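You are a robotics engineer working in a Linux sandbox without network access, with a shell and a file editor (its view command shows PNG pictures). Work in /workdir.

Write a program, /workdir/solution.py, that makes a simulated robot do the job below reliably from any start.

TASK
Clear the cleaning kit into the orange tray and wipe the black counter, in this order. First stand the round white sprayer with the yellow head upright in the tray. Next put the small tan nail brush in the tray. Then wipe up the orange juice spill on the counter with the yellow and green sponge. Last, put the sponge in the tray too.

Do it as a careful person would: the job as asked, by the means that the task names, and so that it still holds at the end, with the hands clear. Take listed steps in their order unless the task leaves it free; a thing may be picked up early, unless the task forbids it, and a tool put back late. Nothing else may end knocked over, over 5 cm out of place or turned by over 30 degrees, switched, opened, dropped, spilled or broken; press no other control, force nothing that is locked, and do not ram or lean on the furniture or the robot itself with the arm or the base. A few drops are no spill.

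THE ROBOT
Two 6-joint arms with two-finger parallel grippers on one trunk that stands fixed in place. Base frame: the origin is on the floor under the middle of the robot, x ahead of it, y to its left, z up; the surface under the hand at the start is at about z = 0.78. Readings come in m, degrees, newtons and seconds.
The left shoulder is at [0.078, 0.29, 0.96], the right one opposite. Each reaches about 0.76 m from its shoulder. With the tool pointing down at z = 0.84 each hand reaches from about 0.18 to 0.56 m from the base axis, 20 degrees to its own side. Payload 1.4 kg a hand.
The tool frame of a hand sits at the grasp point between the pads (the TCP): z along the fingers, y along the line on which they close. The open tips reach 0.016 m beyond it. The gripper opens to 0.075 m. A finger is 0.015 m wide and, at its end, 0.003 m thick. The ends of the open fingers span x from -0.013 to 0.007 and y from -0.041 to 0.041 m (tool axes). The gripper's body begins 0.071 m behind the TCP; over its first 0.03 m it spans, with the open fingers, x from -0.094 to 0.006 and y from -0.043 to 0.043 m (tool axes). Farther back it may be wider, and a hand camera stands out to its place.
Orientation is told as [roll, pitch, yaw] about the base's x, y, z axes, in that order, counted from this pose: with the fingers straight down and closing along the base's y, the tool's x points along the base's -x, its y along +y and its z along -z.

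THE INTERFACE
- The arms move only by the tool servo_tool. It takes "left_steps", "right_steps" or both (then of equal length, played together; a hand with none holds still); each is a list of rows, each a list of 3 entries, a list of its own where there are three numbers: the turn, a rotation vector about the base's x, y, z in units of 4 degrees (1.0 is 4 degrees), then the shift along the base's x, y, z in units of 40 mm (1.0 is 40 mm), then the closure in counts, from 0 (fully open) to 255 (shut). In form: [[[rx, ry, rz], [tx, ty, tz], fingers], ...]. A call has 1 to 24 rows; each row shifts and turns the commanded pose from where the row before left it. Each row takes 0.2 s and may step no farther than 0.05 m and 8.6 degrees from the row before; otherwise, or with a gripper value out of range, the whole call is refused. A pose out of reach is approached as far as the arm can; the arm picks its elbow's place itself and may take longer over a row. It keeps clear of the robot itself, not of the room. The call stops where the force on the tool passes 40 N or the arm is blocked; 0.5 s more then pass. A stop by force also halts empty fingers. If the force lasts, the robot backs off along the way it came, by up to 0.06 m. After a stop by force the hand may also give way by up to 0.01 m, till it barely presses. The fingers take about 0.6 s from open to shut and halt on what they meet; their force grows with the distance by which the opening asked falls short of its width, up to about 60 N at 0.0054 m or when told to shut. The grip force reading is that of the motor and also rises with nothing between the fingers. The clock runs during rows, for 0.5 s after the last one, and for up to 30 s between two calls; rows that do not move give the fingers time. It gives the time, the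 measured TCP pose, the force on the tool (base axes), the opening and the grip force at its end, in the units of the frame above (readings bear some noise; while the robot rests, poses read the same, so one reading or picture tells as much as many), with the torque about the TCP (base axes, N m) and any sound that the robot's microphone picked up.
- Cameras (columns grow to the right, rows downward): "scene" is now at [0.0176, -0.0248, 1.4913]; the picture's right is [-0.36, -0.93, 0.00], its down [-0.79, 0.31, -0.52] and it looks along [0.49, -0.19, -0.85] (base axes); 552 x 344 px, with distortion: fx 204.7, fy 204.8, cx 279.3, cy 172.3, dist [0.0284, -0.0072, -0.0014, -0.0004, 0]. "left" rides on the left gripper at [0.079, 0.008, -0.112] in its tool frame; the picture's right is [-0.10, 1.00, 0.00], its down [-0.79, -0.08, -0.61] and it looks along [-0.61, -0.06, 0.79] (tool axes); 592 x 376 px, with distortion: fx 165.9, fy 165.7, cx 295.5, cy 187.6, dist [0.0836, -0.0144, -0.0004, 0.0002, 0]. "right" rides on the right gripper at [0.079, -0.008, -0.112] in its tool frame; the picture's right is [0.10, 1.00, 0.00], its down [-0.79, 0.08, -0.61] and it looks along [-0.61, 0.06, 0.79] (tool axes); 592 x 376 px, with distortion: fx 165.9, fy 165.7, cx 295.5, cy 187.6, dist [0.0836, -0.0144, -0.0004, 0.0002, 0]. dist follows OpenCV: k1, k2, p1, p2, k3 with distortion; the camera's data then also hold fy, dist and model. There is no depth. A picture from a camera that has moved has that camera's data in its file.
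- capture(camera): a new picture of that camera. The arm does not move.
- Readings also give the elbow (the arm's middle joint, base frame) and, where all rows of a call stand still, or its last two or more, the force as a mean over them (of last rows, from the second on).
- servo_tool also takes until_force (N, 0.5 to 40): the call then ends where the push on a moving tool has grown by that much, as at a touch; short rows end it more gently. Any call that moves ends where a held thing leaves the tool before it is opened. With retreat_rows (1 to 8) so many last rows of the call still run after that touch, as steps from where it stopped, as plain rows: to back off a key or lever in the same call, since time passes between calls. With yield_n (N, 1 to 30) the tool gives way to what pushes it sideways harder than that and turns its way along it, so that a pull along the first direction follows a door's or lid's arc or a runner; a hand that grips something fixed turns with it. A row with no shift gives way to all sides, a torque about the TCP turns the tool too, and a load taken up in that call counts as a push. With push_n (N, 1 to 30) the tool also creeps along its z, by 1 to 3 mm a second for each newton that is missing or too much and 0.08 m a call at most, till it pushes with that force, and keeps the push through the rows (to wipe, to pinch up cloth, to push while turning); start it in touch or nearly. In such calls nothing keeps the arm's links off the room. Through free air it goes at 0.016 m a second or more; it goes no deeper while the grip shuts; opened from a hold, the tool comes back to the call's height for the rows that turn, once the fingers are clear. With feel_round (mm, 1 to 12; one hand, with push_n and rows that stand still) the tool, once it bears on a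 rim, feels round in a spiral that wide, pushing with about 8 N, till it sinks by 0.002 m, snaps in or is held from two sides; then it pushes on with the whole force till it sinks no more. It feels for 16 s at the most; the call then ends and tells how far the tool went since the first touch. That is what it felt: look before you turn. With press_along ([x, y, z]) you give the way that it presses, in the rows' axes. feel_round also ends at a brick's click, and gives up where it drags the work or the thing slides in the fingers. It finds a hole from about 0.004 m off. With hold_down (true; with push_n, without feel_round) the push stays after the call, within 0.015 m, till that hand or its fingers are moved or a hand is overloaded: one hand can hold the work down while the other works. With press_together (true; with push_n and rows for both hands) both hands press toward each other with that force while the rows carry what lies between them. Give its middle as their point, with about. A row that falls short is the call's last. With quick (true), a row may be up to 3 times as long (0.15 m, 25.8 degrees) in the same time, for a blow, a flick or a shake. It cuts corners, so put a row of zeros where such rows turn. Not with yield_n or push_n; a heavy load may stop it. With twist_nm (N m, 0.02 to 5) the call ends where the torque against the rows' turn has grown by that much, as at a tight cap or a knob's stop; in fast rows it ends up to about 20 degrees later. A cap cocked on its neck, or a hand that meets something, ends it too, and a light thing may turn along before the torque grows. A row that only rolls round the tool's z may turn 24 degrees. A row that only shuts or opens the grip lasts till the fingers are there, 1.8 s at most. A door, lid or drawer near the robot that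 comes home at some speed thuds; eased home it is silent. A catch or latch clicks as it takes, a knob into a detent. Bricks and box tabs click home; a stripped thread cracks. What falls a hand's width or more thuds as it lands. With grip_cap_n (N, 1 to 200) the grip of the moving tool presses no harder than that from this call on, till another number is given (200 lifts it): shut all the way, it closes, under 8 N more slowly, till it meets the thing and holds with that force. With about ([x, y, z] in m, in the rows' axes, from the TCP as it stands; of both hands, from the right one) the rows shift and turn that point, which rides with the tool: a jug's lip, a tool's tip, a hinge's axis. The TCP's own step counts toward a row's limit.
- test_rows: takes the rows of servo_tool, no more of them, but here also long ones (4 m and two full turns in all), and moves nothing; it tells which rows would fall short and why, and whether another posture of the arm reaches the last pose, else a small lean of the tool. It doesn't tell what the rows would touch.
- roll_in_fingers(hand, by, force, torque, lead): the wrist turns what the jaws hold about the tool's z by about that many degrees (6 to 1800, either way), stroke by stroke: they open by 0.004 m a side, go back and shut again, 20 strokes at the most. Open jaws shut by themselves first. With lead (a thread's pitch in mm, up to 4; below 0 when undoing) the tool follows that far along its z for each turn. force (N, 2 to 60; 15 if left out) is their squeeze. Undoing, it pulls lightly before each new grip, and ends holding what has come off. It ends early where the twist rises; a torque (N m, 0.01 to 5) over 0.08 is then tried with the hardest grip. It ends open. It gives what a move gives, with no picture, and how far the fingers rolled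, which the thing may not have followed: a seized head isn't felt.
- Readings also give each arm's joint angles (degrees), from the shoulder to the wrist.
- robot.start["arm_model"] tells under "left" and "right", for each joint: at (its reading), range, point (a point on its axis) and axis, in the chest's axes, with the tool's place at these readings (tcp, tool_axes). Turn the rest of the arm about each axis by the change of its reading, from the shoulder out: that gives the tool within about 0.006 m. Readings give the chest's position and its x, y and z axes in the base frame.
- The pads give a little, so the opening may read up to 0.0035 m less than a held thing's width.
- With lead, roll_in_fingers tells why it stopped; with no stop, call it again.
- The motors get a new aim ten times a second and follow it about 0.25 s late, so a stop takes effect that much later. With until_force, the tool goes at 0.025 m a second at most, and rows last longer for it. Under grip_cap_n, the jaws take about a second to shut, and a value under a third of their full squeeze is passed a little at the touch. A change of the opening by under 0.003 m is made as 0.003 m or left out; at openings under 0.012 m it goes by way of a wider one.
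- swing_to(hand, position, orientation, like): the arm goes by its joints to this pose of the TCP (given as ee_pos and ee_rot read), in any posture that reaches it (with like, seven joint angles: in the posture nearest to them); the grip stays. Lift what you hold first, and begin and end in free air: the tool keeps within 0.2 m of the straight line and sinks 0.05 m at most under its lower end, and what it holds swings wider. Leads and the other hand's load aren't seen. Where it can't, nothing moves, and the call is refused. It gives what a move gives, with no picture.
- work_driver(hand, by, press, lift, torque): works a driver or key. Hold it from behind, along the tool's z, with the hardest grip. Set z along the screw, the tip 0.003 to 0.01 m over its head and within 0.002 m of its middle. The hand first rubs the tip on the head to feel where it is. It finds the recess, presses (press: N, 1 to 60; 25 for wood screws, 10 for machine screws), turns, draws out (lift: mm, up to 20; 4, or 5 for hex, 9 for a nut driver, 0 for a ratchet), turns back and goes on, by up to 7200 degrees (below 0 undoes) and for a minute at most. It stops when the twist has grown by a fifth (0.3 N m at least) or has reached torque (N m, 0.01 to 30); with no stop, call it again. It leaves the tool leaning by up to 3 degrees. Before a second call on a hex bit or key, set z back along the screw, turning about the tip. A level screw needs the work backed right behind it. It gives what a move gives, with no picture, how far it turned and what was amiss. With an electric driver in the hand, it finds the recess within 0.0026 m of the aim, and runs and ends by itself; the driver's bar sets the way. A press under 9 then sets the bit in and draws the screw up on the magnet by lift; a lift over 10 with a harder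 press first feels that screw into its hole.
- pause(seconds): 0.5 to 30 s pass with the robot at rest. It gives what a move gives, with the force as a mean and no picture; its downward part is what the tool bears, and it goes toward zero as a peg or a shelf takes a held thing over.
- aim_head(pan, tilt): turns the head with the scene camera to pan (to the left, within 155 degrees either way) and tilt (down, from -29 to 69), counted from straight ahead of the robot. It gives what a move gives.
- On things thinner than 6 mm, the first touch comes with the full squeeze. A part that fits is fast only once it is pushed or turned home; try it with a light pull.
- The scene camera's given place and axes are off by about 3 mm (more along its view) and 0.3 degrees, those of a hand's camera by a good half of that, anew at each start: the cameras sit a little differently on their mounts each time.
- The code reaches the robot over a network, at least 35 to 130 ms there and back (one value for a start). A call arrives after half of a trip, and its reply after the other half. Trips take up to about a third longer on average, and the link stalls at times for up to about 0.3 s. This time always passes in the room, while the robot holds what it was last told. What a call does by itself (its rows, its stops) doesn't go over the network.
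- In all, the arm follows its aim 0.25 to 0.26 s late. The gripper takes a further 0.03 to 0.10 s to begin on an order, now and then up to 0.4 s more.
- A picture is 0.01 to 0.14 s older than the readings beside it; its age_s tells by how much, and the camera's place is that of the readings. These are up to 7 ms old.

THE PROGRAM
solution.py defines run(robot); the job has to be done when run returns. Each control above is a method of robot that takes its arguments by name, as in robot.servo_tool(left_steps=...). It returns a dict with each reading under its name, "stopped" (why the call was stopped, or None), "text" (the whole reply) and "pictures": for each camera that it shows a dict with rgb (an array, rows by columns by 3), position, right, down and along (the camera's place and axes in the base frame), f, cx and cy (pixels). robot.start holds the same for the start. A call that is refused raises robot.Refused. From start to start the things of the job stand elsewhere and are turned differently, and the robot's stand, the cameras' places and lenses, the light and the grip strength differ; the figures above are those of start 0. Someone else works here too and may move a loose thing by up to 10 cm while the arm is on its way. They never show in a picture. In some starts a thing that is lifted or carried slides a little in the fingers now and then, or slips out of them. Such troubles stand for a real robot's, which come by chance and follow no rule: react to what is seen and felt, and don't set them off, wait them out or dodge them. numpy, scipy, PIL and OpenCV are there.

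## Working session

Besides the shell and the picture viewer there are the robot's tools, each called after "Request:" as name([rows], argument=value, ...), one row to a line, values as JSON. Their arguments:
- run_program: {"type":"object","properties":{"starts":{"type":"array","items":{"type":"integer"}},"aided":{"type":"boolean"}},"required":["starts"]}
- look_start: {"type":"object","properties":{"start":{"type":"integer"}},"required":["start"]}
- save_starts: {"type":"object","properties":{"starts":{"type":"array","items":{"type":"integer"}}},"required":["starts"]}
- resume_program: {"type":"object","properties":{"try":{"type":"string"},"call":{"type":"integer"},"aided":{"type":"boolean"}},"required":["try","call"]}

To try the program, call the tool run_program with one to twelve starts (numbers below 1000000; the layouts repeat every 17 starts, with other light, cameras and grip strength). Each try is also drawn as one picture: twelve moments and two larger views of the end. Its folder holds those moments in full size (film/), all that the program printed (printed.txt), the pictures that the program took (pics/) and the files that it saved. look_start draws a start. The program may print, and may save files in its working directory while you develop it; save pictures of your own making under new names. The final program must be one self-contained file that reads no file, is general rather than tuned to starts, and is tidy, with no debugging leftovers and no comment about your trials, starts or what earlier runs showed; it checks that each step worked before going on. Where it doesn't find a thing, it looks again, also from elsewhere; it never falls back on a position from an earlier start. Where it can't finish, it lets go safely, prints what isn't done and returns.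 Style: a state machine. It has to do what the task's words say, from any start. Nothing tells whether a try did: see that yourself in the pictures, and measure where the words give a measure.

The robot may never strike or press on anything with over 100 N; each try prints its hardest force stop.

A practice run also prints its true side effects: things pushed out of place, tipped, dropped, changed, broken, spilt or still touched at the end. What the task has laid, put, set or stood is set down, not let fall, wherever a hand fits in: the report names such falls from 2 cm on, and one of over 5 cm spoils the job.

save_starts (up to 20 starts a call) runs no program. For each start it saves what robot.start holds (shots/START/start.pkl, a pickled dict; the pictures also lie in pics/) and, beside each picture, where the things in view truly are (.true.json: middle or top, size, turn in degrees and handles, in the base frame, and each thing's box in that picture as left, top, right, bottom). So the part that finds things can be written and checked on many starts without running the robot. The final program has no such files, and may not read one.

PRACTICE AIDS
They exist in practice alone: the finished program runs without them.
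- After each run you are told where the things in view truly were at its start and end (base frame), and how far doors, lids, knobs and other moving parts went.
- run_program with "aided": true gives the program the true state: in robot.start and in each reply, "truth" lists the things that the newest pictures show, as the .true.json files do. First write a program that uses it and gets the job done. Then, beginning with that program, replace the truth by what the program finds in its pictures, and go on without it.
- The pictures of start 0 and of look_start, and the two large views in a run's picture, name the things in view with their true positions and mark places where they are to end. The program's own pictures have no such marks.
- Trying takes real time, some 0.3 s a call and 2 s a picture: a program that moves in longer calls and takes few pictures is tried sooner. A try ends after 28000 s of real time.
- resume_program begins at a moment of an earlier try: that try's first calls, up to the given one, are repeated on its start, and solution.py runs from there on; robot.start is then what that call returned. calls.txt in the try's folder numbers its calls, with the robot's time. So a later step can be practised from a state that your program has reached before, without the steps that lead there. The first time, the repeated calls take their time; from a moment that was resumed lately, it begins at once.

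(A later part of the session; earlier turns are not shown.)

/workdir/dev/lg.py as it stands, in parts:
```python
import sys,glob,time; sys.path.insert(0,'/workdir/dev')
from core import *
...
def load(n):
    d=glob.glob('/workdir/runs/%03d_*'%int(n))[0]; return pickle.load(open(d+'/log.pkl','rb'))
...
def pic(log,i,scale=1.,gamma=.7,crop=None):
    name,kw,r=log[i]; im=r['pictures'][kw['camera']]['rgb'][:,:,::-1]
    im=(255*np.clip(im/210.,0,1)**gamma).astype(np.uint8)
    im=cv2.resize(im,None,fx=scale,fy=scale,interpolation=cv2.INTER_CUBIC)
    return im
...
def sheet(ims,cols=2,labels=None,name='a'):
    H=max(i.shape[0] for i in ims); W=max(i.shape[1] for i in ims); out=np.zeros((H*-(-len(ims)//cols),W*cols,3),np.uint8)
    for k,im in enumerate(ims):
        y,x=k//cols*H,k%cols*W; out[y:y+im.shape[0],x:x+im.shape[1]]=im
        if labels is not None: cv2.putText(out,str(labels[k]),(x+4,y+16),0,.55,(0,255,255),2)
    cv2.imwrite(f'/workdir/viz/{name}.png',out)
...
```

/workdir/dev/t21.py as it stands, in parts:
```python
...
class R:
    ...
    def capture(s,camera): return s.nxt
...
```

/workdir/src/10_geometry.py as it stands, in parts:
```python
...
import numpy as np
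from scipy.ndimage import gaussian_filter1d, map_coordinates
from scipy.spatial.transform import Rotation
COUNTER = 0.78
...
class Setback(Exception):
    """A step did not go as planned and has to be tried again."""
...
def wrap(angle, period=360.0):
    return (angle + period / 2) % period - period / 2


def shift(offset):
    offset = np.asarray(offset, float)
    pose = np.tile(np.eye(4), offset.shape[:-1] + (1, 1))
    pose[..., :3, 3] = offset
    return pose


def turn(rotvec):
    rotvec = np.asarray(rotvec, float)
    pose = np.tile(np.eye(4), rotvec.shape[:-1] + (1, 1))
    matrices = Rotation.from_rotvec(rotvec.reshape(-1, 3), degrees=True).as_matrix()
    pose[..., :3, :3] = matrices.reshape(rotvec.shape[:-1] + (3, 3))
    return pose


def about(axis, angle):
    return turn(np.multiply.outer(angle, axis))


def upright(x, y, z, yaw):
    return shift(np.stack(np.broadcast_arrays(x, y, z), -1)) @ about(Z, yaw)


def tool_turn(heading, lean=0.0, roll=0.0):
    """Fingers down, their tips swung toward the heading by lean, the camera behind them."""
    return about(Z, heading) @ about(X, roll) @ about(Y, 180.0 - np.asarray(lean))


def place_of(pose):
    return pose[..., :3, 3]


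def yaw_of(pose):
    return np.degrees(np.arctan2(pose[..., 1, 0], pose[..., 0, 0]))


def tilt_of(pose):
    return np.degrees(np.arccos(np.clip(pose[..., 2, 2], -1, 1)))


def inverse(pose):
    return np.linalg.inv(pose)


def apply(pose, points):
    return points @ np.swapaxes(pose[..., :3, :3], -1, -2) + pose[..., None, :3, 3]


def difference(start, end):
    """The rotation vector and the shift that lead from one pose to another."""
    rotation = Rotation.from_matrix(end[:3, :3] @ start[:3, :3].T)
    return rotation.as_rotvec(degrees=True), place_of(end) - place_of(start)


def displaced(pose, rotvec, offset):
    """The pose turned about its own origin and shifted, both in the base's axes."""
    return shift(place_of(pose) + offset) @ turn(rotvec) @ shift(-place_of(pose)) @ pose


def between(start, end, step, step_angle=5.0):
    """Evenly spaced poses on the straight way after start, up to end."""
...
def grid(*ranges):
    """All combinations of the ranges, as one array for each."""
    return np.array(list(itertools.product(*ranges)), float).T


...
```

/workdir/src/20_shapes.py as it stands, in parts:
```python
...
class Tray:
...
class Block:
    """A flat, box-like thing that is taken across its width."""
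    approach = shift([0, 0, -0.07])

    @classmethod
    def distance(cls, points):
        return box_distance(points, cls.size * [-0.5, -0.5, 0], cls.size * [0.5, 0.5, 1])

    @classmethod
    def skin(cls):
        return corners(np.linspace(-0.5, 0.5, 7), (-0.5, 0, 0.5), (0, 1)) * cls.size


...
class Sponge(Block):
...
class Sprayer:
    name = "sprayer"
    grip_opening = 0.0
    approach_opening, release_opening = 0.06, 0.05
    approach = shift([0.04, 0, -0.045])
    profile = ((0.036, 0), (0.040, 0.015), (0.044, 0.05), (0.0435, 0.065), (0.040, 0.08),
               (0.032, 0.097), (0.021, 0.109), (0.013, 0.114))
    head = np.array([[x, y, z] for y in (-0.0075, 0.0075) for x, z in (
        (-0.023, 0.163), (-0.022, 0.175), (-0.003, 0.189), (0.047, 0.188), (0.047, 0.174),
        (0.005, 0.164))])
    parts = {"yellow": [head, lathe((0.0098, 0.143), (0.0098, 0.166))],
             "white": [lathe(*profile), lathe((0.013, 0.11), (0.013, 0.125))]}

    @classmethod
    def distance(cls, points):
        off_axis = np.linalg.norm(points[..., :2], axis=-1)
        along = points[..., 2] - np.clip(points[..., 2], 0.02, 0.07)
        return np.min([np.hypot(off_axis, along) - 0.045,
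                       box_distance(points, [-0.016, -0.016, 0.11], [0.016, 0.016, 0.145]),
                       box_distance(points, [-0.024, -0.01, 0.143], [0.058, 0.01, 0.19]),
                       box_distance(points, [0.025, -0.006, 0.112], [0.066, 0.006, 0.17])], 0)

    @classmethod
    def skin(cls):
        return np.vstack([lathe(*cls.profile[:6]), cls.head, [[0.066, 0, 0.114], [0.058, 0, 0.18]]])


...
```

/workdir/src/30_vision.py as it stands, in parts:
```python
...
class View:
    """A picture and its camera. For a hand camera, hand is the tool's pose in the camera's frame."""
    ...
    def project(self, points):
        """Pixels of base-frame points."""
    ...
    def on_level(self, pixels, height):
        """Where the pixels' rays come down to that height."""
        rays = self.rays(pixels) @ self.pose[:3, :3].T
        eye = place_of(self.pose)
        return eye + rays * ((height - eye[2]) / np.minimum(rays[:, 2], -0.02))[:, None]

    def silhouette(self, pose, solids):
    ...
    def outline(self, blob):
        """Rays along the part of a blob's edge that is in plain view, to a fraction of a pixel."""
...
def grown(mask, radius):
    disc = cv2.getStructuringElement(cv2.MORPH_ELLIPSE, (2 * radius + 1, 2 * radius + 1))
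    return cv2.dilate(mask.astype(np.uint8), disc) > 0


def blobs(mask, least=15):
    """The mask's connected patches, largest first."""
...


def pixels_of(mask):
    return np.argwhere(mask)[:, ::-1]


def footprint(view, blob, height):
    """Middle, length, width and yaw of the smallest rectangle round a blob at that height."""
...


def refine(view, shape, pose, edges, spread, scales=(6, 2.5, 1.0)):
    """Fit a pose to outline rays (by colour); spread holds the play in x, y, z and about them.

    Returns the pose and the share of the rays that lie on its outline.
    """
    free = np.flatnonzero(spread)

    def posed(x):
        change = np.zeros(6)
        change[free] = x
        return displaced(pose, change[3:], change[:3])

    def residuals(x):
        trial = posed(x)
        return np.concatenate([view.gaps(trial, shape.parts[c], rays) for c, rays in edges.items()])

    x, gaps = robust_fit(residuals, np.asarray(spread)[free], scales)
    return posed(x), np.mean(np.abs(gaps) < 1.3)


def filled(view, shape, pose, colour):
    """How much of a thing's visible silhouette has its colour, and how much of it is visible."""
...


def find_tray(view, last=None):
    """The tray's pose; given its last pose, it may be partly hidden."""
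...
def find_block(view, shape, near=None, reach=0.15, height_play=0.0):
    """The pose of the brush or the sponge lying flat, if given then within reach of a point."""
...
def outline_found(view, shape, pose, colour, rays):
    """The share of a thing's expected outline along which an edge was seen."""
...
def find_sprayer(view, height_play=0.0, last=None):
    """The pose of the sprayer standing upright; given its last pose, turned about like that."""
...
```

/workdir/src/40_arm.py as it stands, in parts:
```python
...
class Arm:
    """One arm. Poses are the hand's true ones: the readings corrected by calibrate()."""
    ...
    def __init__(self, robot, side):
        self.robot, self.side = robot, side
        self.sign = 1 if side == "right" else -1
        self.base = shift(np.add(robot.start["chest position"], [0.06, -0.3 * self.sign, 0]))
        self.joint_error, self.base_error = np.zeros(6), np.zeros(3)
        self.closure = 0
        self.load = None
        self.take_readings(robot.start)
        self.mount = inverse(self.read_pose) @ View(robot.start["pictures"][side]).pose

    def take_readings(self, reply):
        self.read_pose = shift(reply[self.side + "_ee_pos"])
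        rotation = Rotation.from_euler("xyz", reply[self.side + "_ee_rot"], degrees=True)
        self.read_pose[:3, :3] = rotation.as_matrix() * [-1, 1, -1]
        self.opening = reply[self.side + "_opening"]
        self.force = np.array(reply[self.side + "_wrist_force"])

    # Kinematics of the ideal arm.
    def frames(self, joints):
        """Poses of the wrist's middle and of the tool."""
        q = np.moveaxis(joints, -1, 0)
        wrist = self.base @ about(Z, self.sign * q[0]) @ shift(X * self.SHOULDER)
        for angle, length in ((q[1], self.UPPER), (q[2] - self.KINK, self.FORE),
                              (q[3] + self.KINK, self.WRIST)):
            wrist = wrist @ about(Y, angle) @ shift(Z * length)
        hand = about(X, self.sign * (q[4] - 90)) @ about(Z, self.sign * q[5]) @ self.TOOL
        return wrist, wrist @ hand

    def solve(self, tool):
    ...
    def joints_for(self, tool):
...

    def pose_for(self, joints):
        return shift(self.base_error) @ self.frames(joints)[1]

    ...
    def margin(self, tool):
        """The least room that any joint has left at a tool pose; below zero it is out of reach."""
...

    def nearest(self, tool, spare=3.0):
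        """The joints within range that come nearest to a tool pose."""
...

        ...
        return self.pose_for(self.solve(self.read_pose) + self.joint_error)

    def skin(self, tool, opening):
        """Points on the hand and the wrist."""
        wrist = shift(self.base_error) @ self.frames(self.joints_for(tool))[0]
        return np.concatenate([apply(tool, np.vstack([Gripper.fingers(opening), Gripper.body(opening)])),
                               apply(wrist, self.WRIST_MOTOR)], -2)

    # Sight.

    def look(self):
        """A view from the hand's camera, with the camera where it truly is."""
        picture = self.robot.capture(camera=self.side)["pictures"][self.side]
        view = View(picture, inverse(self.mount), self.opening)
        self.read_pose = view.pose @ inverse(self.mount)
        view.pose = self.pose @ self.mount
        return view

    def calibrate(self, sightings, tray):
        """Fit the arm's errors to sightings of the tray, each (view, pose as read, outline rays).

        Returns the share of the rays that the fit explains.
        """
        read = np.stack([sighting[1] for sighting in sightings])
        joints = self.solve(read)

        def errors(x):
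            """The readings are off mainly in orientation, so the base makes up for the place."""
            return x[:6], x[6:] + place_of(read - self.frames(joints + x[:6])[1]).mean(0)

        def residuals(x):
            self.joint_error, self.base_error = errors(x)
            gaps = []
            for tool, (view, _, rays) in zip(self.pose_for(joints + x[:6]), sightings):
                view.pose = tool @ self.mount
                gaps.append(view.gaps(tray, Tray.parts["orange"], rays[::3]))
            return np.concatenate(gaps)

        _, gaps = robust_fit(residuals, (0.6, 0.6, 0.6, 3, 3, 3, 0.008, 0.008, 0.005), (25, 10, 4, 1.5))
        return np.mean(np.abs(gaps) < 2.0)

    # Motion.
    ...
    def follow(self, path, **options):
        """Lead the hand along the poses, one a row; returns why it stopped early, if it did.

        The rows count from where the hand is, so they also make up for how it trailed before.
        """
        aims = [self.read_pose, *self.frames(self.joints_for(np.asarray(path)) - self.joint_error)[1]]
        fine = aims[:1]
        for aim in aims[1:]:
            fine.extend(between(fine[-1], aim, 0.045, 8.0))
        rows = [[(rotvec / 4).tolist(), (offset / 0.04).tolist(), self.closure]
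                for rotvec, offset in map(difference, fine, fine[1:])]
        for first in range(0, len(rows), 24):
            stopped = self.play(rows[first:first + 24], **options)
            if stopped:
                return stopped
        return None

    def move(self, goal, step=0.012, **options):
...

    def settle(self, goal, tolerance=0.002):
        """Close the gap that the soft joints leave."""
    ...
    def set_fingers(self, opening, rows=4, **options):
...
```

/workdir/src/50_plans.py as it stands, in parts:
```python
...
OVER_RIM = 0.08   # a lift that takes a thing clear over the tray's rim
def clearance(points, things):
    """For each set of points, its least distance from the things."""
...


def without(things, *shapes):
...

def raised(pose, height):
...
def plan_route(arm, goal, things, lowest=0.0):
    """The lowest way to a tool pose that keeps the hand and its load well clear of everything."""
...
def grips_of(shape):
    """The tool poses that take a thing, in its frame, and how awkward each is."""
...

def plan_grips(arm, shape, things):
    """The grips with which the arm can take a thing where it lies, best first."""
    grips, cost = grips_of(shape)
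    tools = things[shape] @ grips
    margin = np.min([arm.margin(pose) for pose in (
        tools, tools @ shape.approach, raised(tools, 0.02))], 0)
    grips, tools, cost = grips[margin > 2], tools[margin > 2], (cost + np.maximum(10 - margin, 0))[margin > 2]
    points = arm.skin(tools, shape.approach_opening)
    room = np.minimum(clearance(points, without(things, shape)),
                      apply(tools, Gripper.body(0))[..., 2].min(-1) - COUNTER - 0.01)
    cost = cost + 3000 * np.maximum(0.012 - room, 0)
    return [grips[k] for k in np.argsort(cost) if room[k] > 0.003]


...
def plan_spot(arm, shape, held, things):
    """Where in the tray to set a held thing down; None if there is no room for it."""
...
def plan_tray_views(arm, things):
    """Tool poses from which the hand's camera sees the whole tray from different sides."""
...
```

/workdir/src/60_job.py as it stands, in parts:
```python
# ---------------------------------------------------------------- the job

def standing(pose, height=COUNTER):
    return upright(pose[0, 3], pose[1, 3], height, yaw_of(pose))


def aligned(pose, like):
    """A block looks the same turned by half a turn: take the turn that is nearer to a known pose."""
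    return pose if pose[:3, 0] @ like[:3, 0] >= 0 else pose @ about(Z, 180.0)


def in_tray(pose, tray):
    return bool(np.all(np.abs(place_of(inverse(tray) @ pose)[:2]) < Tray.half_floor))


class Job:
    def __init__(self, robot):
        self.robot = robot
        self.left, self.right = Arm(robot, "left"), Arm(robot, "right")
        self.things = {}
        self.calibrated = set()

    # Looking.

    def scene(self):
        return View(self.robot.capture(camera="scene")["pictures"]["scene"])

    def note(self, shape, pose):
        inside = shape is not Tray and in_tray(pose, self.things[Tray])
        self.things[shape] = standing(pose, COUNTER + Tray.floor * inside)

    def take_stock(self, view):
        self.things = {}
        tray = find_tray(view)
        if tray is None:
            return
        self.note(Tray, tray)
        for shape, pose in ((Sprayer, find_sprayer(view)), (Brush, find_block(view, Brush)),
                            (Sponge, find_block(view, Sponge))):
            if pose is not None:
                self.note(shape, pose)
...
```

View /workdir/viz/a.png

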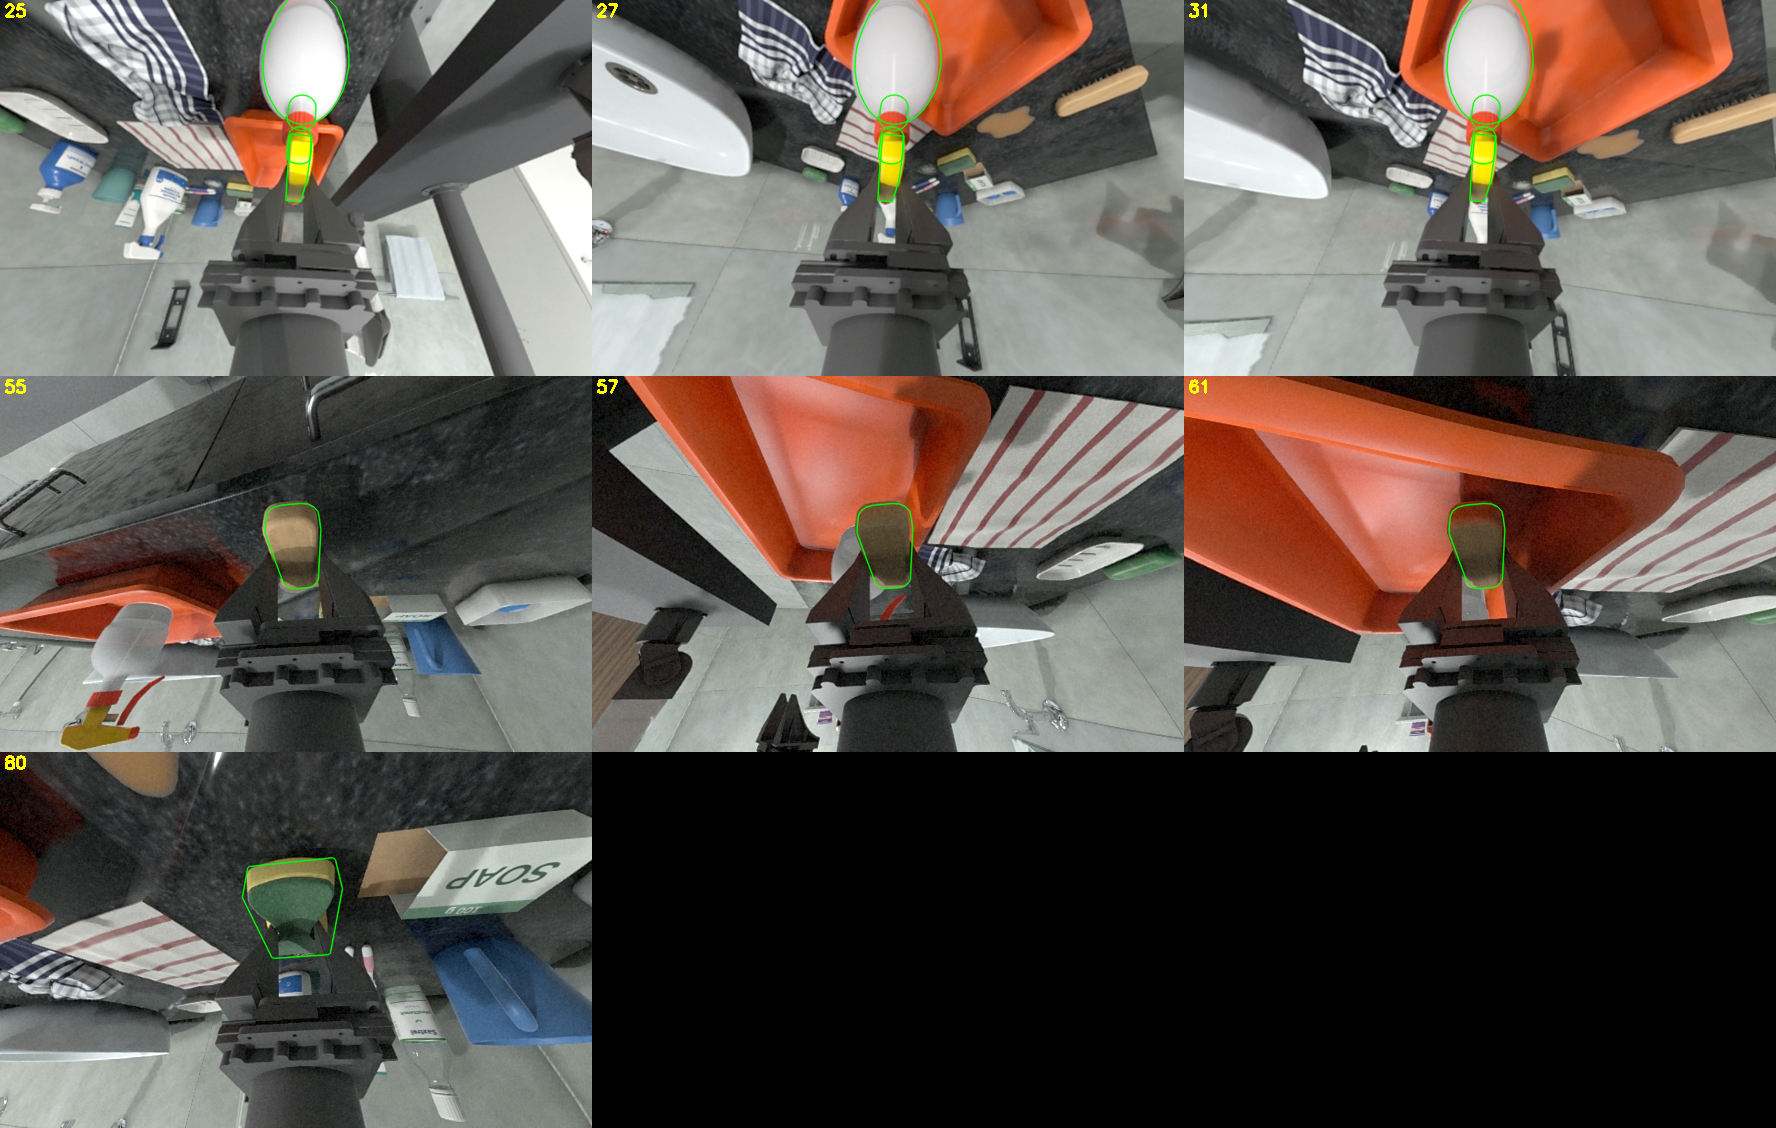

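```bash
cd /workdir; python3 - <<'E'
import re
def sub(f,a,b,n=1):
    s=open(f).read(); assert s.count(a)>=1,(f,a); open(f,'w').write(s.replace(a,b,n))
sub('src/10_geometry.py','from scipy.ndimage import gaussian_filter1d, map_coordinates','from scipy.ndimage import distance_transform_edt, gaussian_filter1d, map_coordinates')
# refine with pivot
sub('src/30_vision.py','''def refine(view, shape, pose, edges, spread, scales=(6, 2.5, 1.0)):
    """Fit a pose to outline rays (by colour); spread holds the play in x, y, z and about them.

    Returns the pose and the share of the rays that lie on its outline.
    """
    free = np.flatnonzero(spread)

    def posed(x):
        change = np.zeros(6)
        change[free] = x
        return displaced(pose, change[3:], change[:3])
''','''def refine(view, shape, pose, edges, spread, scales=(6, 2.5, 1.0), pivot=None):
    """Fit a pose to outline rays (by colour); spread holds the play along and about the axes.

    The axes are the base's, through the thing's origin, unless a pivot's pose gives others.
    Returns the pose and the share of the rays that lie on its outline.
    """
    free = np.flatnonzero(spread)
    pivot = shift(place_of(pose)) if pivot is None else pivot
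    local = inverse(pivot) @ pose

    def posed(x):
        change = np.zeros(6)
        change[free] = x
        return pivot @ shift(change[:3]) @ turn(change[3:]) @ local
''')
open('src/30_vision.py','a').write('''

def find_held(view, shape, tool, held):
    """A held thing's pose in the tool's frame, given how it was held before; None if unclear."""
    edges = {}
    for colour, solids in shape.parts.items():
        expected = view.silhouette(tool @ held, solids) & ~view.hidden
        patches = blobs(view.mask(colour) & grown(expected, 45), 100)
        if not patches:
            return None
        edges[colour] = view.outline(max(patches, key=lambda blob: (blob & expected).sum()))
    if min(map(len, edges.values())) < 20:
        return None
    pose, _ = refine(view, shape, tool @ held, edges, (0.005, 0.001, 0.005, 1, 10, 1), (12, 4, 1.5), tool)
    found = [outline_found(view, shape, pose, colour, rays) for colour, rays in edges.items()]
    fills = [filled(view, shape, pose, colour)[0] for colour in edges]
    return inverse(tool) @ pose if np.mean(found) > 0.4 and min(fills) > 0.6 else None


def covered(view, things):
    """The pixels that show the things."""
    mask = np.zeros(view.value.shape, bool)
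    for shape, pose in things.items():
        for solids in shape.parts.values():
            mask |= view.silhouette(pose, solids)
    return grown(mask, 2)


class Spill:
    """The juice: the largest flat tan patch with bare counter round it."""

    def __init__(self, view, patch):
        self.juice = self.outset = view.on_level(pixels_of(patch), COUNTER)
        self.brightness = np.median(view.value[patch])

    @classmethod
    def find(cls, view, things):
        known = covered(view, things)
        for patch in blobs(view.mask("tan") & ~known, 60):
            middle, length, width, _ = footprint(view, patch, COUNTER)
            border = grown(patch, 5) & ~grown(patch, 2) & ~known
            bare = np.mean(view.value[border] < 0.6 * np.median(view.value[patch]))
            if bare > 0.75 and 0.04 < width and length < 0.25 and np.linalg.norm(middle) < 0.8:
                return cls(view, patch)
        return None

    def look_again(self, view, things, clutter):
        """Note the juice that is left; the film that a wipe leaves is much darker."""
        wet = view.mask("tan") & (view.value > 0.55 * self.brightness) & ~covered(view, things)
        points = view.on_level(pixels_of(wet), COUNTER)
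        away = np.linalg.norm(points[:, None] - self.outset[::5], axis=-1).min(-1)
        points = points[(away < 0.05) & (clutter.distance(points) > 0.005)]
        self.juice = points if len(points) > 2 else points[:0]


class Clutter:
    """The other things on the counter: a map of the distance from all that is not dark."""

    CORNER, CELL, CELLS, HEIGHT = np.array([0.1, -0.8]), 0.005, (180, 320), 0.04

    def __init__(self, view, things, spill):
        cells = np.moveaxis(np.indices(self.CELLS), 0, -1) * self.CELL + self.CORNER
        pixels = view.project(np.insert(cells, 2, COUNTER, -1))
        juice = np.zeros(view.value.shape, bool)
        juice[tuple(np.round(view.project(spill.outset)).astype(int).T[::-1])] = True
        bright = (view.value > 0.6 * spill.brightness) & ~covered(view, things) & ~grown(juice, 3)
        busy = np.any([np.zeros_like(bright), *blobs(bright, 30)], 0)
        taken = map_coordinates(busy, np.moveaxis(pixels[..., ::-1], -1, 0), order=0, cval=1)
        self.gaps = (distance_transform_edt(~taken) - distance_transform_edt(taken)) * self.CELL

    def distance(self, points):
        cells = np.moveaxis((points[..., :2] - self.CORNER) / self.CELL, -1, 0)
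        beside = map_coordinates(self.gaps, cells, order=1, mode="nearest")
        return np.maximum(beside, points[..., 2] - COUNTER - self.HEIGHT)
''')
# arm: chain of frames, grip force, holds
sub('src/40_arm.py','''        self.force = np.array(reply[self.side + "_wrist_force"])
''','''        self.grip_force = reply[self.side + "_grip_force"]

    def holds(self):
        return self.opening > 0.008 and self.grip_force > 2.0
''')
sub('src/40_arm.py','''        """Poses of the wrist's middle and of the tool."""
        q = np.moveaxis(joints, -1, 0)
        wrist = self.base @ about(Z, self.sign * q[0]) @ shift(X * self.SHOULDER)
        for angle, length in ((q[1], self.UPPER), (q[2] - self.KINK, self.FORE),
                              (q[3] + self.KINK, self.WRIST)):
            wrist = wrist @ about(Y, angle) @ shift(Z * length)
        hand = about(X, self.sign * (q[4] - 90)) @ about(Z, self.sign * q[5]) @ self.TOOL
        return wrist, wrist @ hand
''','''        """Poses of the shoulder, the elbow, the forearm's end, the wrist's middle and the tool."""
        q = np.moveaxis(joints, -1, 0)
        chain = [self.base @ about(Z, self.sign * q[0]) @ shift(X * self.SHOULDER)]
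        for angle, length in ((q[1], self.UPPER), (q[2] - self.KINK, self.FORE),
                              (q[3] + self.KINK, self.WRIST)):
            chain.append(chain[-1] @ about(Y, angle) @ shift(Z * length))
        hand = about(X, self.sign * (q[4] - 90)) @ about(Z, self.sign * q[5]) @ self.TOOL
        return chain + [chain[-1] @ hand]
''')
s=open('src/40_arm.py').read()
s=s.replace('self.frames(joints)[1]','self.frames(joints)[-1]').replace('self.frames(self.joints_for(tool))[0]','self.frames(self.joints_for(tool))[-2]').replace('self.frames(joints + x[:6])[1]','self.frames(joints + x[:6])[-1]').replace('- self.joint_error)[1]]','- self.joint_error)[-1]]')
s=s.replace('''        self.load = None
''','''        self.load = self.held = None
        self.calibrated = False
''').replace('''    # Sight.
''','''    def spine(self, tool):
        """Points along the middle of the arm and the hand."""
        chain = [place_of(frame) + self.base_error for frame in self.frames(self.joints_for(tool))]
        return np.stack([first + share * (last - first) for first, last in zip(chain, chain[1:])
                         for share in np.linspace(0.2, 1, 5)], -2)

    # Sight.
''')
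open('src/40_arm.py','w').write(s)
open('src/50_plans.py','a').write('''

def plan_counter_spot(arm, near, things, clutter, spill):
    """The nearest free place on the counter to set the load down and take it again with a good grip."""
    shape = arm.load
    x, y, yaw = grid(np.arange(-0.16, 0.161, 0.02), np.arange(-0.16, 0.161, 0.02), range(0, 360, 15))
    spots = upright(near[0, 3] + x, near[1, 3] + y, COUNTER, yaw_of(near) + yaw)
    grips, cost = grips_of(shape)
    easy = grips[np.argmin(cost)]
    reached = np.min([arm.margin(spots @ tool) for grip in (inverse(arm.held), easy)
                      for tool in (grip, grip @ shape.approach)], 0) > 4
    reached &= place_of(spots)[:, 0] > min(near[0, 3], things[Tray][0, 3]) - 0.001
    spots, cost = spots[reached], (np.hypot(x, y) + 0.0003 * abs(wrap(yaw)))[reached]
    points = np.concatenate([apply(spots, shape.skin())] + [
        arm.skin(spots @ grip, shape.approach_opening) for grip in (inverse(arm.held), easy)], -2)
    room = clearance(points, without(things, shape))
    spots, cost, points, room = (array[room > 0.008] for array in (spots, cost, points, room))
    if len(spots) == 0:
        raise Setback(f"there is no place to set the {shape.name} down")
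    if spill is not None:
        room = np.minimum(room, clutter.distance(points).min(-1))
        room = np.minimum(room, shape.distance(apply(inverse(spots), spill.outset[::5])).min(-1))
    return spots[np.argmin(cost + 10 * np.maximum(0.02 - room, 0))]


def plan_strokes(arm, juice, things, clutter):
    """Strokes of the held sponge, across its length, that cover the juice; each as its two ends."""
    half_lane, overrun = 0.034, 0.035
    yaw, aside = grid(range(0, 360, 15), np.arange(-0.06, 0.061, 0.01))
    lanes = upright(*juice.mean(0), yaw) @ upright(aside, 0, 0, 0)
    stations = np.arange(-0.12, 0.121, 0.01)
    poses = lanes[:, None] @ upright(0, stations, 0, 0)
    tools = poses @ inverse(arm.held)
    free = np.minimum(arm.margin(tools), arm.margin(raised(tools, 0.03))) > 4
    points = np.concatenate([apply(poses[free], Sponge.skin()), arm.skin(tools[free], arm.opening)[:, ::3]], -2)
    crowded = np.zeros(free.shape, bool)
    crowded[free] = clutter.distance(points).min(-1) < 0.008
    free[free] = clearance(points, without(things, Sponge)) > 0.008
    local = apply(inverse(lanes), juice)
    left, strokes, last_yaw = np.ones(len(juice), bool), [], yaw_of(arm.pose @ arm.held)
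    while left.any() and len(strokes) < 4:
        options = []
        for k, usable in itertools.product(range(len(lanes)), (free & ~crowded, free)):
            across, along = np.abs(local[k, :, 0]), local[k, :, 1]
            inside = left & (across < half_lane)
            if not inside.any():
                continue
            wanted = (stations > along[inside].min() - overrun) & (stations < along[inside].max() + overrun)
            run = max(np.split(np.arange(len(stations)), np.flatnonzero(np.diff(usable[k] & wanted)) + 1),
                      key=lambda part: (usable[k] & wanted)[part].sum())
            if len(run) < 5 or not (usable[k] & wanted)[run].all():
                continue
            wiped = inside & (along > stations[run[0]]) & (along < stations[run[-1]])
            score = (wiped.sum() / left.sum() + 0.3 * len(run) / wanted.sum() - 0.15 * crowded[k, run].sum()
                     - 0.001 * abs(wrap(yaw[k] - last_yaw)) - 2 * across[inside].mean())
            options.append((score, k, run, wiped))
        if not options:
            break
        _, k, run, wiped = max(options, key=lambda option: option[0])
        if not wiped.any():
            break
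        strokes.append(poses[k, run[[0, -1]]])
        left, last_yaw = left & ~wiped, yaw[k]
    return strokes


def plan_lookout(arm, eye, spill, things, clutter):
    """A tool pose, low over the counter, at which the arm does not hide the spill from the head."""
    middle, now = spill.outset.mean(0), arm.pose @ arm.held
    x, y, yaw = grid(np.arange(-0.04, 0.21, 0.02), np.arange(-0.2, 0.21, 0.02), range(-60, 61, 30))
    poses = upright(middle[0] + x, middle[1] + y, COUNTER + 0.05, yaw_of(now) + yaw)
    poses = poses[arm.margin(poses @ inverse(arm.held)) > 4]
    tools = poses @ inverse(arm.held)
    points = np.concatenate([apply(poses, Sponge.skin()), arm.skin(tools, arm.opening)[:, ::3]], -2)
    room = np.minimum(clearance(points, without(things, Sponge)), clutter.distance(points).min(-1) + 0.005)
    gaps = []
    for solid, radius in ((points, 0.0), (arm.spine(tools), 0.05)):
        scale = (eye[2] - COUNTER) / (eye[2] - solid[..., 2:])
        shadow = eye + (solid - eye) * scale
        gaps.append((np.linalg.norm(shadow - middle, axis=-1) - radius * scale[..., 0]).min(-1))
    in_sight = np.min(gaps, 0) - np.linalg.norm(spill.outset - middle, axis=-1).max()
    score = (np.minimum(in_sight, 0.03) + 10 * np.minimum(room - 0.02, 0)
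             - 0.05 * np.linalg.norm(place_of(poses - now), axis=-1))
    return tools[np.argmax(score)]
''')
open('src/60_job.py','w').write('''

# ---------------------------------------------------------------- the job

def standing(pose, height=COUNTER):
    return upright(pose[0, 3], pose[1, 3], height, yaw_of(pose))


def aligned(pose, like):
    """A block looks the same turned by half a turn: take the turn that is nearer to a known pose."""
    return pose if pose[:3, 0] @ like[:3, 0] >= 0 else pose @ about(Z, 180.0)


def in_tray(pose, tray):
    return bool(np.all(np.abs(place_of(inverse(tray) @ pose)[:2]) < Tray.half_floor))


def differ(first, second, length, angle):
    rotvec, offset = difference(first, second)
    return np.linalg.norm(offset) > length or np.linalg.norm(rotvec) > angle


def unhindered(stopped):
    if stopped:
        raise Setback(stopped)


class Job:
    """The state machine: each state is a method that returns the next one.

    survey -> calibrate -> reach -> grasp -> stow -> survey, for each thing in turn. With the sponge,
    wipe and inspect come before stow. A setback leads to recover, and from there back to survey.
    """

    HEAD_POSES = ((0, 55), (25, 55), (-25, 55), (0, 42), (0, 66))
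    PATIENCE = 7   # tries at one step

    def __init__(self, robot):
        self.robot = robot
        self.arms = Arm(robot, "right"), Arm(robot, "left")
        self.head = None
        self.things, self.spill, self.clutter = {}, None, None
        self.arm = self.shape = self.grip = self.aim = None
        self.tries, self.wipes = {}, 0

    def run(self):
        state, setbacks = self.survey, 0
        while state is not None:
            try:
                state = state()
            except (Setback, self.robot.Refused) as setback:
                print(f"Setback in {state.__name__}: {setback}")
                setbacks += 1
                state = self.recover if setbacks < 4 * self.PATIENCE else self.give_up

    # What is known.

    def stowed(self, shape):
        return shape in self.things and in_tray(self.things[shape], self.things[Tray])

    def wiped(self):
        return self.spill is not None and len(self.spill.juice) == 0

    def steps_left(self):
        """The steps that are not done, in their order, each with the thing that it takes."""
        steps = (("stand the sprayer in the tray", Sprayer, self.stowed(Sprayer)),
                 ("put the nail brush in the tray", Brush, self.stowed(Brush)),
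                 ("wipe up the juice", Sponge, self.wiped()),
                 ("put the sponge in the tray", Sponge, self.stowed(Sponge)))
        return [(words, shape) for words, shape, done in steps if not done]

    def note(self, shape, pose):
        inside = shape is not Tray and in_tray(pose, self.things[Tray])
        self.things[shape] = standing(pose, COUNTER + Tray.floor * inside)

    # Looking.

    def scene(self, head=HEAD_POSES[0]):
        if head != self.head:
            self.robot.aim_head(pan=head[0], tilt=head[1])
            self.head = head
        return View(self.robot.capture(camera="scene")["pictures"]["scene"])

    def take_stock(self, view):
        """Add what a view shows to the things that are known."""
        for shape, find in ((Tray, find_tray), (Sprayer, find_sprayer),
                            (Brush, lambda view: find_block(view, Brush)),
                            (Sponge, lambda view: find_block(view, Sponge))):
            if shape not in self.things and (shape is Tray or Tray in self.things):
                pose = find(view)
                if pose is not None:
                    self.note(shape, pose)

    def take_stock_of_spill(self, view):
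        if self.spill is None:
            self.spill = Spill.find(view, self.things)
            if self.spill is not None:
                self.clutter = Clutter(view, self.things, self.spill)
        elif self.stowed(Sponge):
            self.spill.look_again(view, self.things, self.clutter)

    def look_closely(self):
        """The wanted thing's pose as the hand's camera sees it, height included."""
        view, shape, last = self.arm.look(), self.shape, self.things[self.shape]
        if shape is Sprayer:
            pose = find_sprayer(view, 0.008, last)
        else:
            pose = find_block(view, shape, place_of(last), height_play=0.008)
        if pose is None:
            raise Setback(f"the {shape.name} is not where it was")
        pose = pose if shape is Sprayer else aligned(pose, last)
        self.note(shape, pose)
        return standing(pose, pose[2, 3])

    def check_load(self):
        """See that the hand still holds its load, and how; returns the hand's view."""
        arm = self.arm
        if not arm.holds():
            raise Setback(f"the {arm.load.name} is not in the hand")
        view = arm.look()
        held = None if arm.load is Sponge else find_held(view, arm.load, arm.pose, arm.held)
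        if held is not None:
            arm.held = held
        return view

    def tray_has_moved(self):
        """Look at the tray past the arm; if it has been moved, what is in it has moved along."""
        last = self.things[Tray]
        tray = find_tray(self.scene(), last)
        if tray is None or not differ(last, aligned(tray, last), 0.012, 4):
            return False
        for shape in [shape for shape in self.things if self.stowed(shape)]:
            self.things[shape] = aligned(tray, last) @ inverse(last) @ self.things[shape]
        return True

    # Moving.

    def travel(self, arm, goal, lowest=0.0):
        unhindered(arm.follow(plan_route(arm, goal, without(self.things, arm.load), lowest)))

    def park(self, arm):
        goal = shift([0.25, -0.46 * arm.sign, 1.03]) @ tool_turn(-40.0 * arm.sign, 12.0)
        if np.linalg.norm(place_of(goal - arm.pose)) > 0.05:
            self.travel(arm, goal, 0.0 if Sprayer in self.things else 1.04)

    def set_down(self, spot):
        """From above a spot, lower the load onto it, let go and draw the hand back."""
        arm, shape = self.arm, self.arm.load
        for height in (0.025, 0.012):
            unhindered(arm.move(raised(spot @ inverse(arm.held), height), 0.008))
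            self.check_load()
        unhindered(arm.settle(raised(spot @ inverse(arm.held), 0.012)))
        unhindered(arm.move(raised(spot @ inverse(arm.held), -0.005), 0.004))
        arm.set_fingers(shape.release_opening, 4)
        arm.load, self.things[shape] = None, spot
        unhindered(arm.move(arm.pose @ shape.approach))

    # The states.

    def survey(self):
        """With the hands out of the way, see how things stand and choose the next step."""
        for arm in self.arms:
            self.park(arm)
        self.things = {}
        for head in self.HEAD_POSES:
            view = self.scene(head)
            self.take_stock(view)
            if self.stowed(Sprayer) and self.stowed(Brush):
                self.take_stock_of_spill(view)
            if not self.steps_left():
                return self.finish
            step, self.shape = self.steps_left()[0]
            if self.shape in self.things and (self.shape is not Sponge or self.spill is not None):
                break
        self.tries[step] = self.tries.get(step, 0) + 1
        if self.tries[step] > self.PATIENCE:
            return self.give_up
        if self.shape not in self.things or (self.shape is Sponge and self.spill is None):
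            raise Setback(f"cannot see what it takes to {step}")
        place = place_of(self.things[self.shape])
        for self.arm in sorted(self.arms, key=lambda arm: np.linalg.norm(place - place_of(arm.base))):
            if plan_grips(self.arm, self.shape, self.things):
                return self.reach if self.arm.calibrated else self.calibrate
        raise Setback(f"the {self.shape.name} is out of reach")

    def calibrate(self):
        """Find the arm's errors by looking at the tray from several sides."""
        arm, sightings = self.arm, []
        for tool in plan_tray_views(arm, self.things):
            self.travel(arm, tool)
            view = arm.look()
            sightings.extend((view, arm.read_pose, view.outline(patch))
                             for patch in blobs(view.mask("orange"), 500)[:1])
        if self.tray_has_moved():
            raise Setback("the tray has been moved")
        if not sightings or not arm.calibrate(sightings, self.things[Tray]):
            raise Setback(f"the {arm.side} hand's camera does not see the tray as it should")
        return self.reach

    def reach(self):
        """Bring the open hand to where it has the thing in close view."""
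        arm, shape = self.arm, self.shape
        arm.set_fingers(shape.approach_opening, 1)
        for _ in range(4):
            grips = plan_grips(arm, shape, self.things)
            if not grips:
                raise Setback(f"the {shape.name} is out of reach")
            self.grip, expected = grips[0], self.things[shape]
            self.travel(arm, raised(expected @ self.grip @ shape.approach, shape.headroom))
            self.aim = self.look_closely()
            if not differ(expected, self.aim, 0.025, 15):
                return self.grasp
        raise Setback(f"the {shape.name} does not stay in its place")

    def grasp(self):
        """Close in on the thing, looking on the way, take it and lift it."""
        arm, shape = self.arm, self.shape
        for share in (1.0, 0.55) if shape.headroom else (0.55,):
            station = self.aim @ self.grip @ shift(share * place_of(shape.approach))
            unhindered(arm.move(station) or arm.settle(station))
            last, self.aim = self.aim, self.look_closely()
            if differ(last, self.aim, 0.015, 20):
                raise Setback(f"the {shape.name} has been moved")
        unhindered(arm.move(self.aim @ self.grip, 0.007) or arm.settle(self.aim @ self.grip, 0.003))
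        arm.set_fingers(shape.grip_opening, 6)
        if not arm.holds():
            raise Setback(f"the fingers have missed the {shape.name}")
        tool = inverse(self.aim) @ arm.pose
        centred = about(Z, -wrap(yaw_of(tool), 180)) @ shift(-Y * tool[1, 3]) @ tool
        arm.load, arm.held = shape, inverse(centred)
        unhindered(arm.move(raised(arm.pose, 0.025), 0.008))
        self.check_load()
        if shape is not Sponge:
            return self.stow
        if is_awkward(self.grip):
            return self.set_aside
        return self.stow if self.wiped() else self.wipe

    def set_aside(self):
        """Set the load down on the counter, where it can be taken with a better grip."""
        arm = self.arm
        spot = plan_counter_spot(arm, self.aim, self.things, self.clutter, self.spill)
        self.travel(arm, raised(spot @ inverse(arm.held), 0.03))
        self.set_down(spot)
        return self.survey

    def wipe(self):
        """Rub the sponge to and fro over the juice, harder each time that some is left."""
        arm, depth = self.arm, 0.008 + 0.003 * min(self.wipes, 3)
        self.wipes += 1
        strokes = plan_strokes(arm, self.spill.juice, self.things, self.clutter)
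        if not strokes:
            raise Setback("the sponge cannot get at the juice")
        for ends in strokes:
            near, far = sorted(ends @ inverse(arm.held), key=lambda end: np.linalg.norm(place_of(end - arm.pose)))
            start = between(near, far, 0.02)[0]
            self.travel(arm, raised(start, 0.025))
            path = [arm.pose]
            for station in (start, far, near, far, near, between(near, far, 0.06)[0]):
                path.extend(between(path[-1], raised(station, -depth), 0.015))
            path.extend(between(path[-1], raised(path[-1], 0.03 + depth), 0.01))
            unhindered(arm.follow(path[1:]))
            self.check_load()
        return self.inspect

    def inspect(self):
        """Hold the sponge aside and see whether any juice is left."""
        arm, eye = self.arm, place_of(self.scene().pose)
        self.travel(arm, plan_lookout(arm, eye, self.spill, self.things, self.clutter))
        self.spill.look_again(self.scene(), {**self.things, Sponge: arm.pose @ arm.held}, self.clutter)
        return self.stow if self.wiped() or self.wipes >= self.PATIENCE else self.wipe

    def stow(self):
        """Carry the load to a free spot in the tray and set it down there."""
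        arm, shape = self.arm, self.arm.load
        for _ in range(4):
            held, spot = arm.held, plan_spot(arm, shape, arm.held, self.things)
            if spot is None:
                raise Setback(f"held like this, the {shape.name} finds no room in the tray")
            self.travel(arm, raised(spot @ inverse(held), OVER_RIM))
            self.check_load()
            if not self.tray_has_moved() and not differ(inverse(held), inverse(arm.held), 0.008, 6):
                self.set_down(spot)
                return self.survey
        raise Setback(f"the {shape.name} does not stay as it is held")

    def recover(self):
        """Get the hand free and empty."""
        arm = self.arm
        if arm is None:
            return self.survey
        if arm.load and arm.holds():
            return self.set_aside
        self.things.pop(arm.load, None)
        arm.load = None
        if arm.pose[2, 3] < 1.0:
            arm.set_fingers(self.shape.release_opening)
            arm.move(arm.pose_for(arm.nearest(arm.pose @ self.shape.approach)))
        return self.survey

    def give_up(self):
        """Lower what is still held till it rests, let go, and tell what is not done."""
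        for arm in self.arms:
            try:
                if arm.load and arm.holds():
                    underside = apply(arm.pose @ arm.held, arm.load.skin())[:, 2].min()
                    arm.move(raised(arm.pose, COUNTER - underside), until_force=8)
                    arm.set_fingers(arm.load.release_opening)
                    arm.move(arm.pose @ arm.load.approach)
                arm.load = None
                self.park(arm)
            except (Setback, self.robot.Refused) as setback:
                print(f"The {arm.side} hand stays where it is: {setback}")
        print("Not done:", "; ".join(words for words, _ in self.steps_left()))

    def finish(self):
        print("Done: the counter is wiped and the kit is in the tray.")


def run(robot):
    Job(robot).run()
''')
sub('src/20_shapes.py','''    approach = shift([0, 0, -0.07])
''','''    approach, headroom = shift([0, 0, -0.07]), 0.0
''')
sub('src/20_shapes.py','''    approach = shift([0.04, 0, -0.045])
''','''    approach, headroom = shift([0.04, 0, -0.045]), 0.035
''')
sub('src/50_plans.py','''def plan_grips(arm''','''def is_awkward(grip):
    """Whether a block is taken too much aslant to be wiped with or set into the tray."""
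    return abs(grip[0, 2]) > np.sin(np.radians(31)) or abs(grip[1, 2]) > np.sin(np.radians(7))


def plan_grips(arm''')
sub('src/40_arm.py','''        Returns the share of the rays that the fit explains.
''','''        Returns whether the fit explains what was seen.
''')
sub('src/40_arm.py','''        return np.mean(np.abs(gaps) < 2.0)
''','''        self.calibrated = np.mean(np.abs(gaps) < 2.0) > 0.7
        if not self.calibrated:
            self.joint_error, self.base_error = np.zeros(6), np.zeros(3)
        return self.calibrated
''')
E
cat > dev/wrap.py <<'E'


# ================================================================ DEV WRAPPER
import pickle, traceback, time
np.set_printoptions(precision=4, suppress=True, linewidth=200)
_TRACE = []


def trace(*a):
    _TRACE.append(" ".join(map(str, a)))


class Logged:
    def __init__(self, robot):
        self._robot, self.start, self.Refused = robot, robot.start, robot.Refused
        self.log = [("start", {}, robot.start)]

    def __getattr__(self, name):
        def call(**kw):
            reply = getattr(self._robot, name)(**kw)
            self.log.append((name, kw, reply))
            n = len(self.log) - 1
            if name == "capture":
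                trace(f"  #{n} capture {kw['camera']}")
            else:
                side = "left" if "left_steps" in kw else "right" if "right_steps" in kw else kw.get("hand", "left")
                extra = [l for l in reply["text"].split("\n") if not any(l.startswith(k) for k in ("time_s", "left_", "right_", "chest", "head")) and "joints allow" not in l]
                opts = {k: v for k, v in kw.items() if not k.endswith("steps")}
                trace(f"  #{n} t{reply.get('time_s')} {name[:5]} {side[0]} x{len(kw.get(side + '_steps', []))} {opts or ''}", *(reply.get(side + k) for k in ("_ee_pos", "_ee_rot", "_wrist_force", "_opening", "_grip_force")), reply.get("stopped") or "", extra or "")
            return reply
        return call


def _wrapped(inner):
    def run(robot):
        logged = Logged(robot)
        try:
            inner(logged)
        except Exception:
            print(traceback.format_exc())
        finally:
            trace("cpu", time.process_time())
            pickle.dump(logged.log, open("log.pkl", "wb"))
            open("trace.txt", "w").write("\n".join(_TRACE) + "\n")
    return run


if "run" in globals():
    run = _wrapped(run)


_look = Arm.look


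def _logged_look(self):
    view = _look(self)
    log = getattr(self.robot, "log", None)
    if log is not None:
        log[-1][1].update(cam=view.pose.copy(), hand=self.pose, opening=self.opening, errors=(self.joint_error, self.base_error), load=self.load and self.load.__name__, held=getattr(self, "held", None))
    return view


Arm.look = _logged_look


def _short(p):
    return None if p is None else "(%.3f %.3f %.3f y%.0f t%.0f)" % (*place_of(p), yaw_of(p), tilt_of(p))


def _state(name):
    inner = getattr(Job, name)

    def state(self):
        log = self.robot.log
        snap = dict(things={k.__name__: v for k, v in self.things.items()}, shape=self.shape and self.shape.__name__, grip=self.grip, aim=self.aim, side=self.arm and self.arm.side,
                    arms={a.side: dict(joint_error=a.joint_error, base_error=a.base_error, closure=a.closure, load=a.load and a.load.__name__, held=a.held, calibrated=a.calibrated, read_pose=a.read_pose, opening=a.opening, grip_force=a.grip_force) for a in self.arms},
                    spill=self.spill and dict(vars(self.spill)), clutter=self.clutter and dict(vars(self.clutter)))
        log[-1][1].setdefault("states", []).append((name, snap))
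        trace("STATE", name, snap["shape"], {k: _short(v) for k, v in snap["things"].items()}, "juice", self.spill and len(self.spill.juice), "cpu %.1f" % time.process_time())
        try:
            return inner(self)
        except Setback as e:
            trace("SETBACK", e)
            raise
    state.__name__ = name
    setattr(Job, name, state)


for _n in "survey search calibrate reach grasp set_aside wipe inspect stow recover give_up finish right_it".split():
    if hasattr(Job, _n):
        _state(_n)


def _traced(owner, name, show):
    inner = owner[name] if isinstance(owner, dict) else getattr(owner, name)

    def f(*a, **k):
        out = inner(*a, **k)
        trace("   ", name, show(out, *a))
        return out
    if isinstance(owner, dict):
        owner[name] = f
    else:
        setattr(owner, name, f)


_traced(globals(), "find_held", lambda o, v, s, t, h: None if o is None else difference(inverse(h), inverse(o)))
_traced(globals(), "plan_spot", lambda o, *a: _short(o))
_traced(globals(), "plan_counter_spot", lambda o, *a: _short(o))
_traced(globals(), "plan_strokes", lambda o, *a: [[_short(e) for e in s] for s in o])
_traced(globals(), "plan_grips", lambda o, *a: o and "lean %.0f roll %.0f yaw %.0f" % (*np.degrees(np.arcsin(o[0][:2, 2])), yaw_of(o[0])))
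_traced(globals(), "find_tray", lambda o, *a: _short(o))
_traced(Job, "look_closely", lambda o, *a: _short(o))
_traced(Arm, "calibrate", lambda o, a, *r: (o, a.joint_error, a.base_error))
E
python3 dev/build.py dev; python3 -c "import ast;ast.parse(open('solution.py').read())"; python3 - <<'E'
import sys; sys.path.insert(0,'/workdir/dev')
from lg import *
log=load(6)
for i,(n,k,r) in enumerate(log):
    if n=='capture' and k.get('load') in('Sprayer','Brush'):
        V=view(log,i); sh=globals()[k['load']]
        out=[]
        for d in (np.eye(4),about(Y,15.),about(Y,-15.),shift([.008,0,.008])):
            h=find_held(V,sh,k['hand'],d@k['held']); out.append(None if h is None else np.round(np.r_[difference(k['held'],h)[0],1000*place_of(inverse(h)-inverse(k['held']))],1))
        print(i,*out)
V=view(log,67); T={}
T[Tray]=find_tray(V);T[Sprayer]=find_sprayer(V);T[Brush]=find_block(V,Brush);T[Sponge]=find_block(V,Sponge)
print({k.name:None if v is None else (place_of(v),yaw_of(v)) for k,v in T.items()})
S=Spill.find(V,T); C=Clutter(V,T,S); print(len(S.juice),S.juice.mean(0))
class R: start=log[0][2]
A=Arm(R,'left'); k=log[80][1]; A.joint_error,A.base_error=k['errors']; A.held=k['held']; A.load=Sponge; A.take_readings(log[79][2])
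t=time.process_time(); st=plan_strokes(A,S.juice,T,C); print(time.process_time()-t)
for s in st: print(place_of(s),yaw_of(s))
t=time.process_time(); L=plan_lookout(A,place_of(V.pose),S,T,C)@A.held; print(place_of(L),yaw_of(L),time.process_time()-t)
t=time.process_time(); L=plan_counter_spot(A,T[Sponge],T,C,S); print(place_of(L),yaw_of(L),time.process_time()-t)
sheet([pic(log,67,1.6),cv2.cvtColor(cv2.resize(np.clip(C.gaps[::-1,::-1]*4000+60*(C.gaps[::-1,::-1]>0),0,255).astype(np.uint8),None,fx=2.7,fy=2.7),cv2.COLOR_GRAY2BGR)],2)
E
```

```text
25 [ 2.   0.9 -0.7 -2.5 -1.7 -3.5] [ 2.1  0.9 -0.7 -2.6 -1.7 -3.4] [ 2.   0.7 -0.7 -2.2 -1.6 -3.7] [ 2.1  1.  -0.5 -2.8 -1.6 -3.1]
27 [ 2.4  0.4  0.6 -2.3 -0.4 -3.4] [ 2.4  0.3  0.6 -2.2 -0.4 -3.5] [ 2.3  0.   0.5 -1.5 -0.4 -4. ] [ 2.4  0.5  0.7 -2.8 -0.4 -3. ]
31 [ 2.5  1.3  0.8 -5.1 -0.6 -1. ] [ 2.5  1.4  0.8 -5.2 -0.6 -0.9] [ 2.4  1.1  0.7 -4.5 -0.6 -1.4] [ 2.5  1.5  0.9 -5.6 -0.6 -0.6]
55 [-0.3 19.  -0.8  1.5 -1.3 13.9] [-0.3 19.1 -0.8  1.5 -1.3 13.8] [-0.3 19.  -0.7  1.6 -1.3 13.9] [-0.2 19.1 -0.8  1.5 -1.3 13.9]
57 [-0.3 24.6 -1.4  3.6 -1.1 17. ] [-0.3 25.4 -1.4  3.7 -1.1 17.4] [-0.3 16.8 -1.3  2.8 -1.1 12.4] [-0.2 25.6 -1.4  3.7 -1.1 17.5]
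61 [-0.8 33.6 -0.   9.9 -1.2 10.7] [-0.8 33.7  0.   9.9 -1.2 10.7] None None
{'tray': (array([ 0.3745, -0.0313,  0.78  ]), np.float64(90.04063356613385)), 'sprayer': (array([ 0.4106, -0.0956,  0.78  ]), np.float64(27.16568284045096)), 'nail brush': (array([0.4221, 0.0125, 0.78  ]), np.float64(105.67482095992378)), 'sponge': (array([0.5516, 0.2549, 0.78  ]), np.float64(167.4203607336365))}
566 [0.4028 0.2291 0.78  ]
0.510944104
[[0.3821 0.3064 0.78  ]
 [0.4236 0.1518 0.78  ]] [-165. -165.]
[[0.3328 0.2291 0.78  ]
 [0.4728 0.2291 0.78  ]] [-90. -90.]
[[0.4028 0.2691 0.78  ]
 [0.4628 0.2691 0.78  ]] [-90. -90.]
[0.5428 0.2691 0.83  ] 167.01114628023984 0.08094231299999999
[0.4516 0.3349 0.78  ] 92.42036073363646 0.11609666900000004
```

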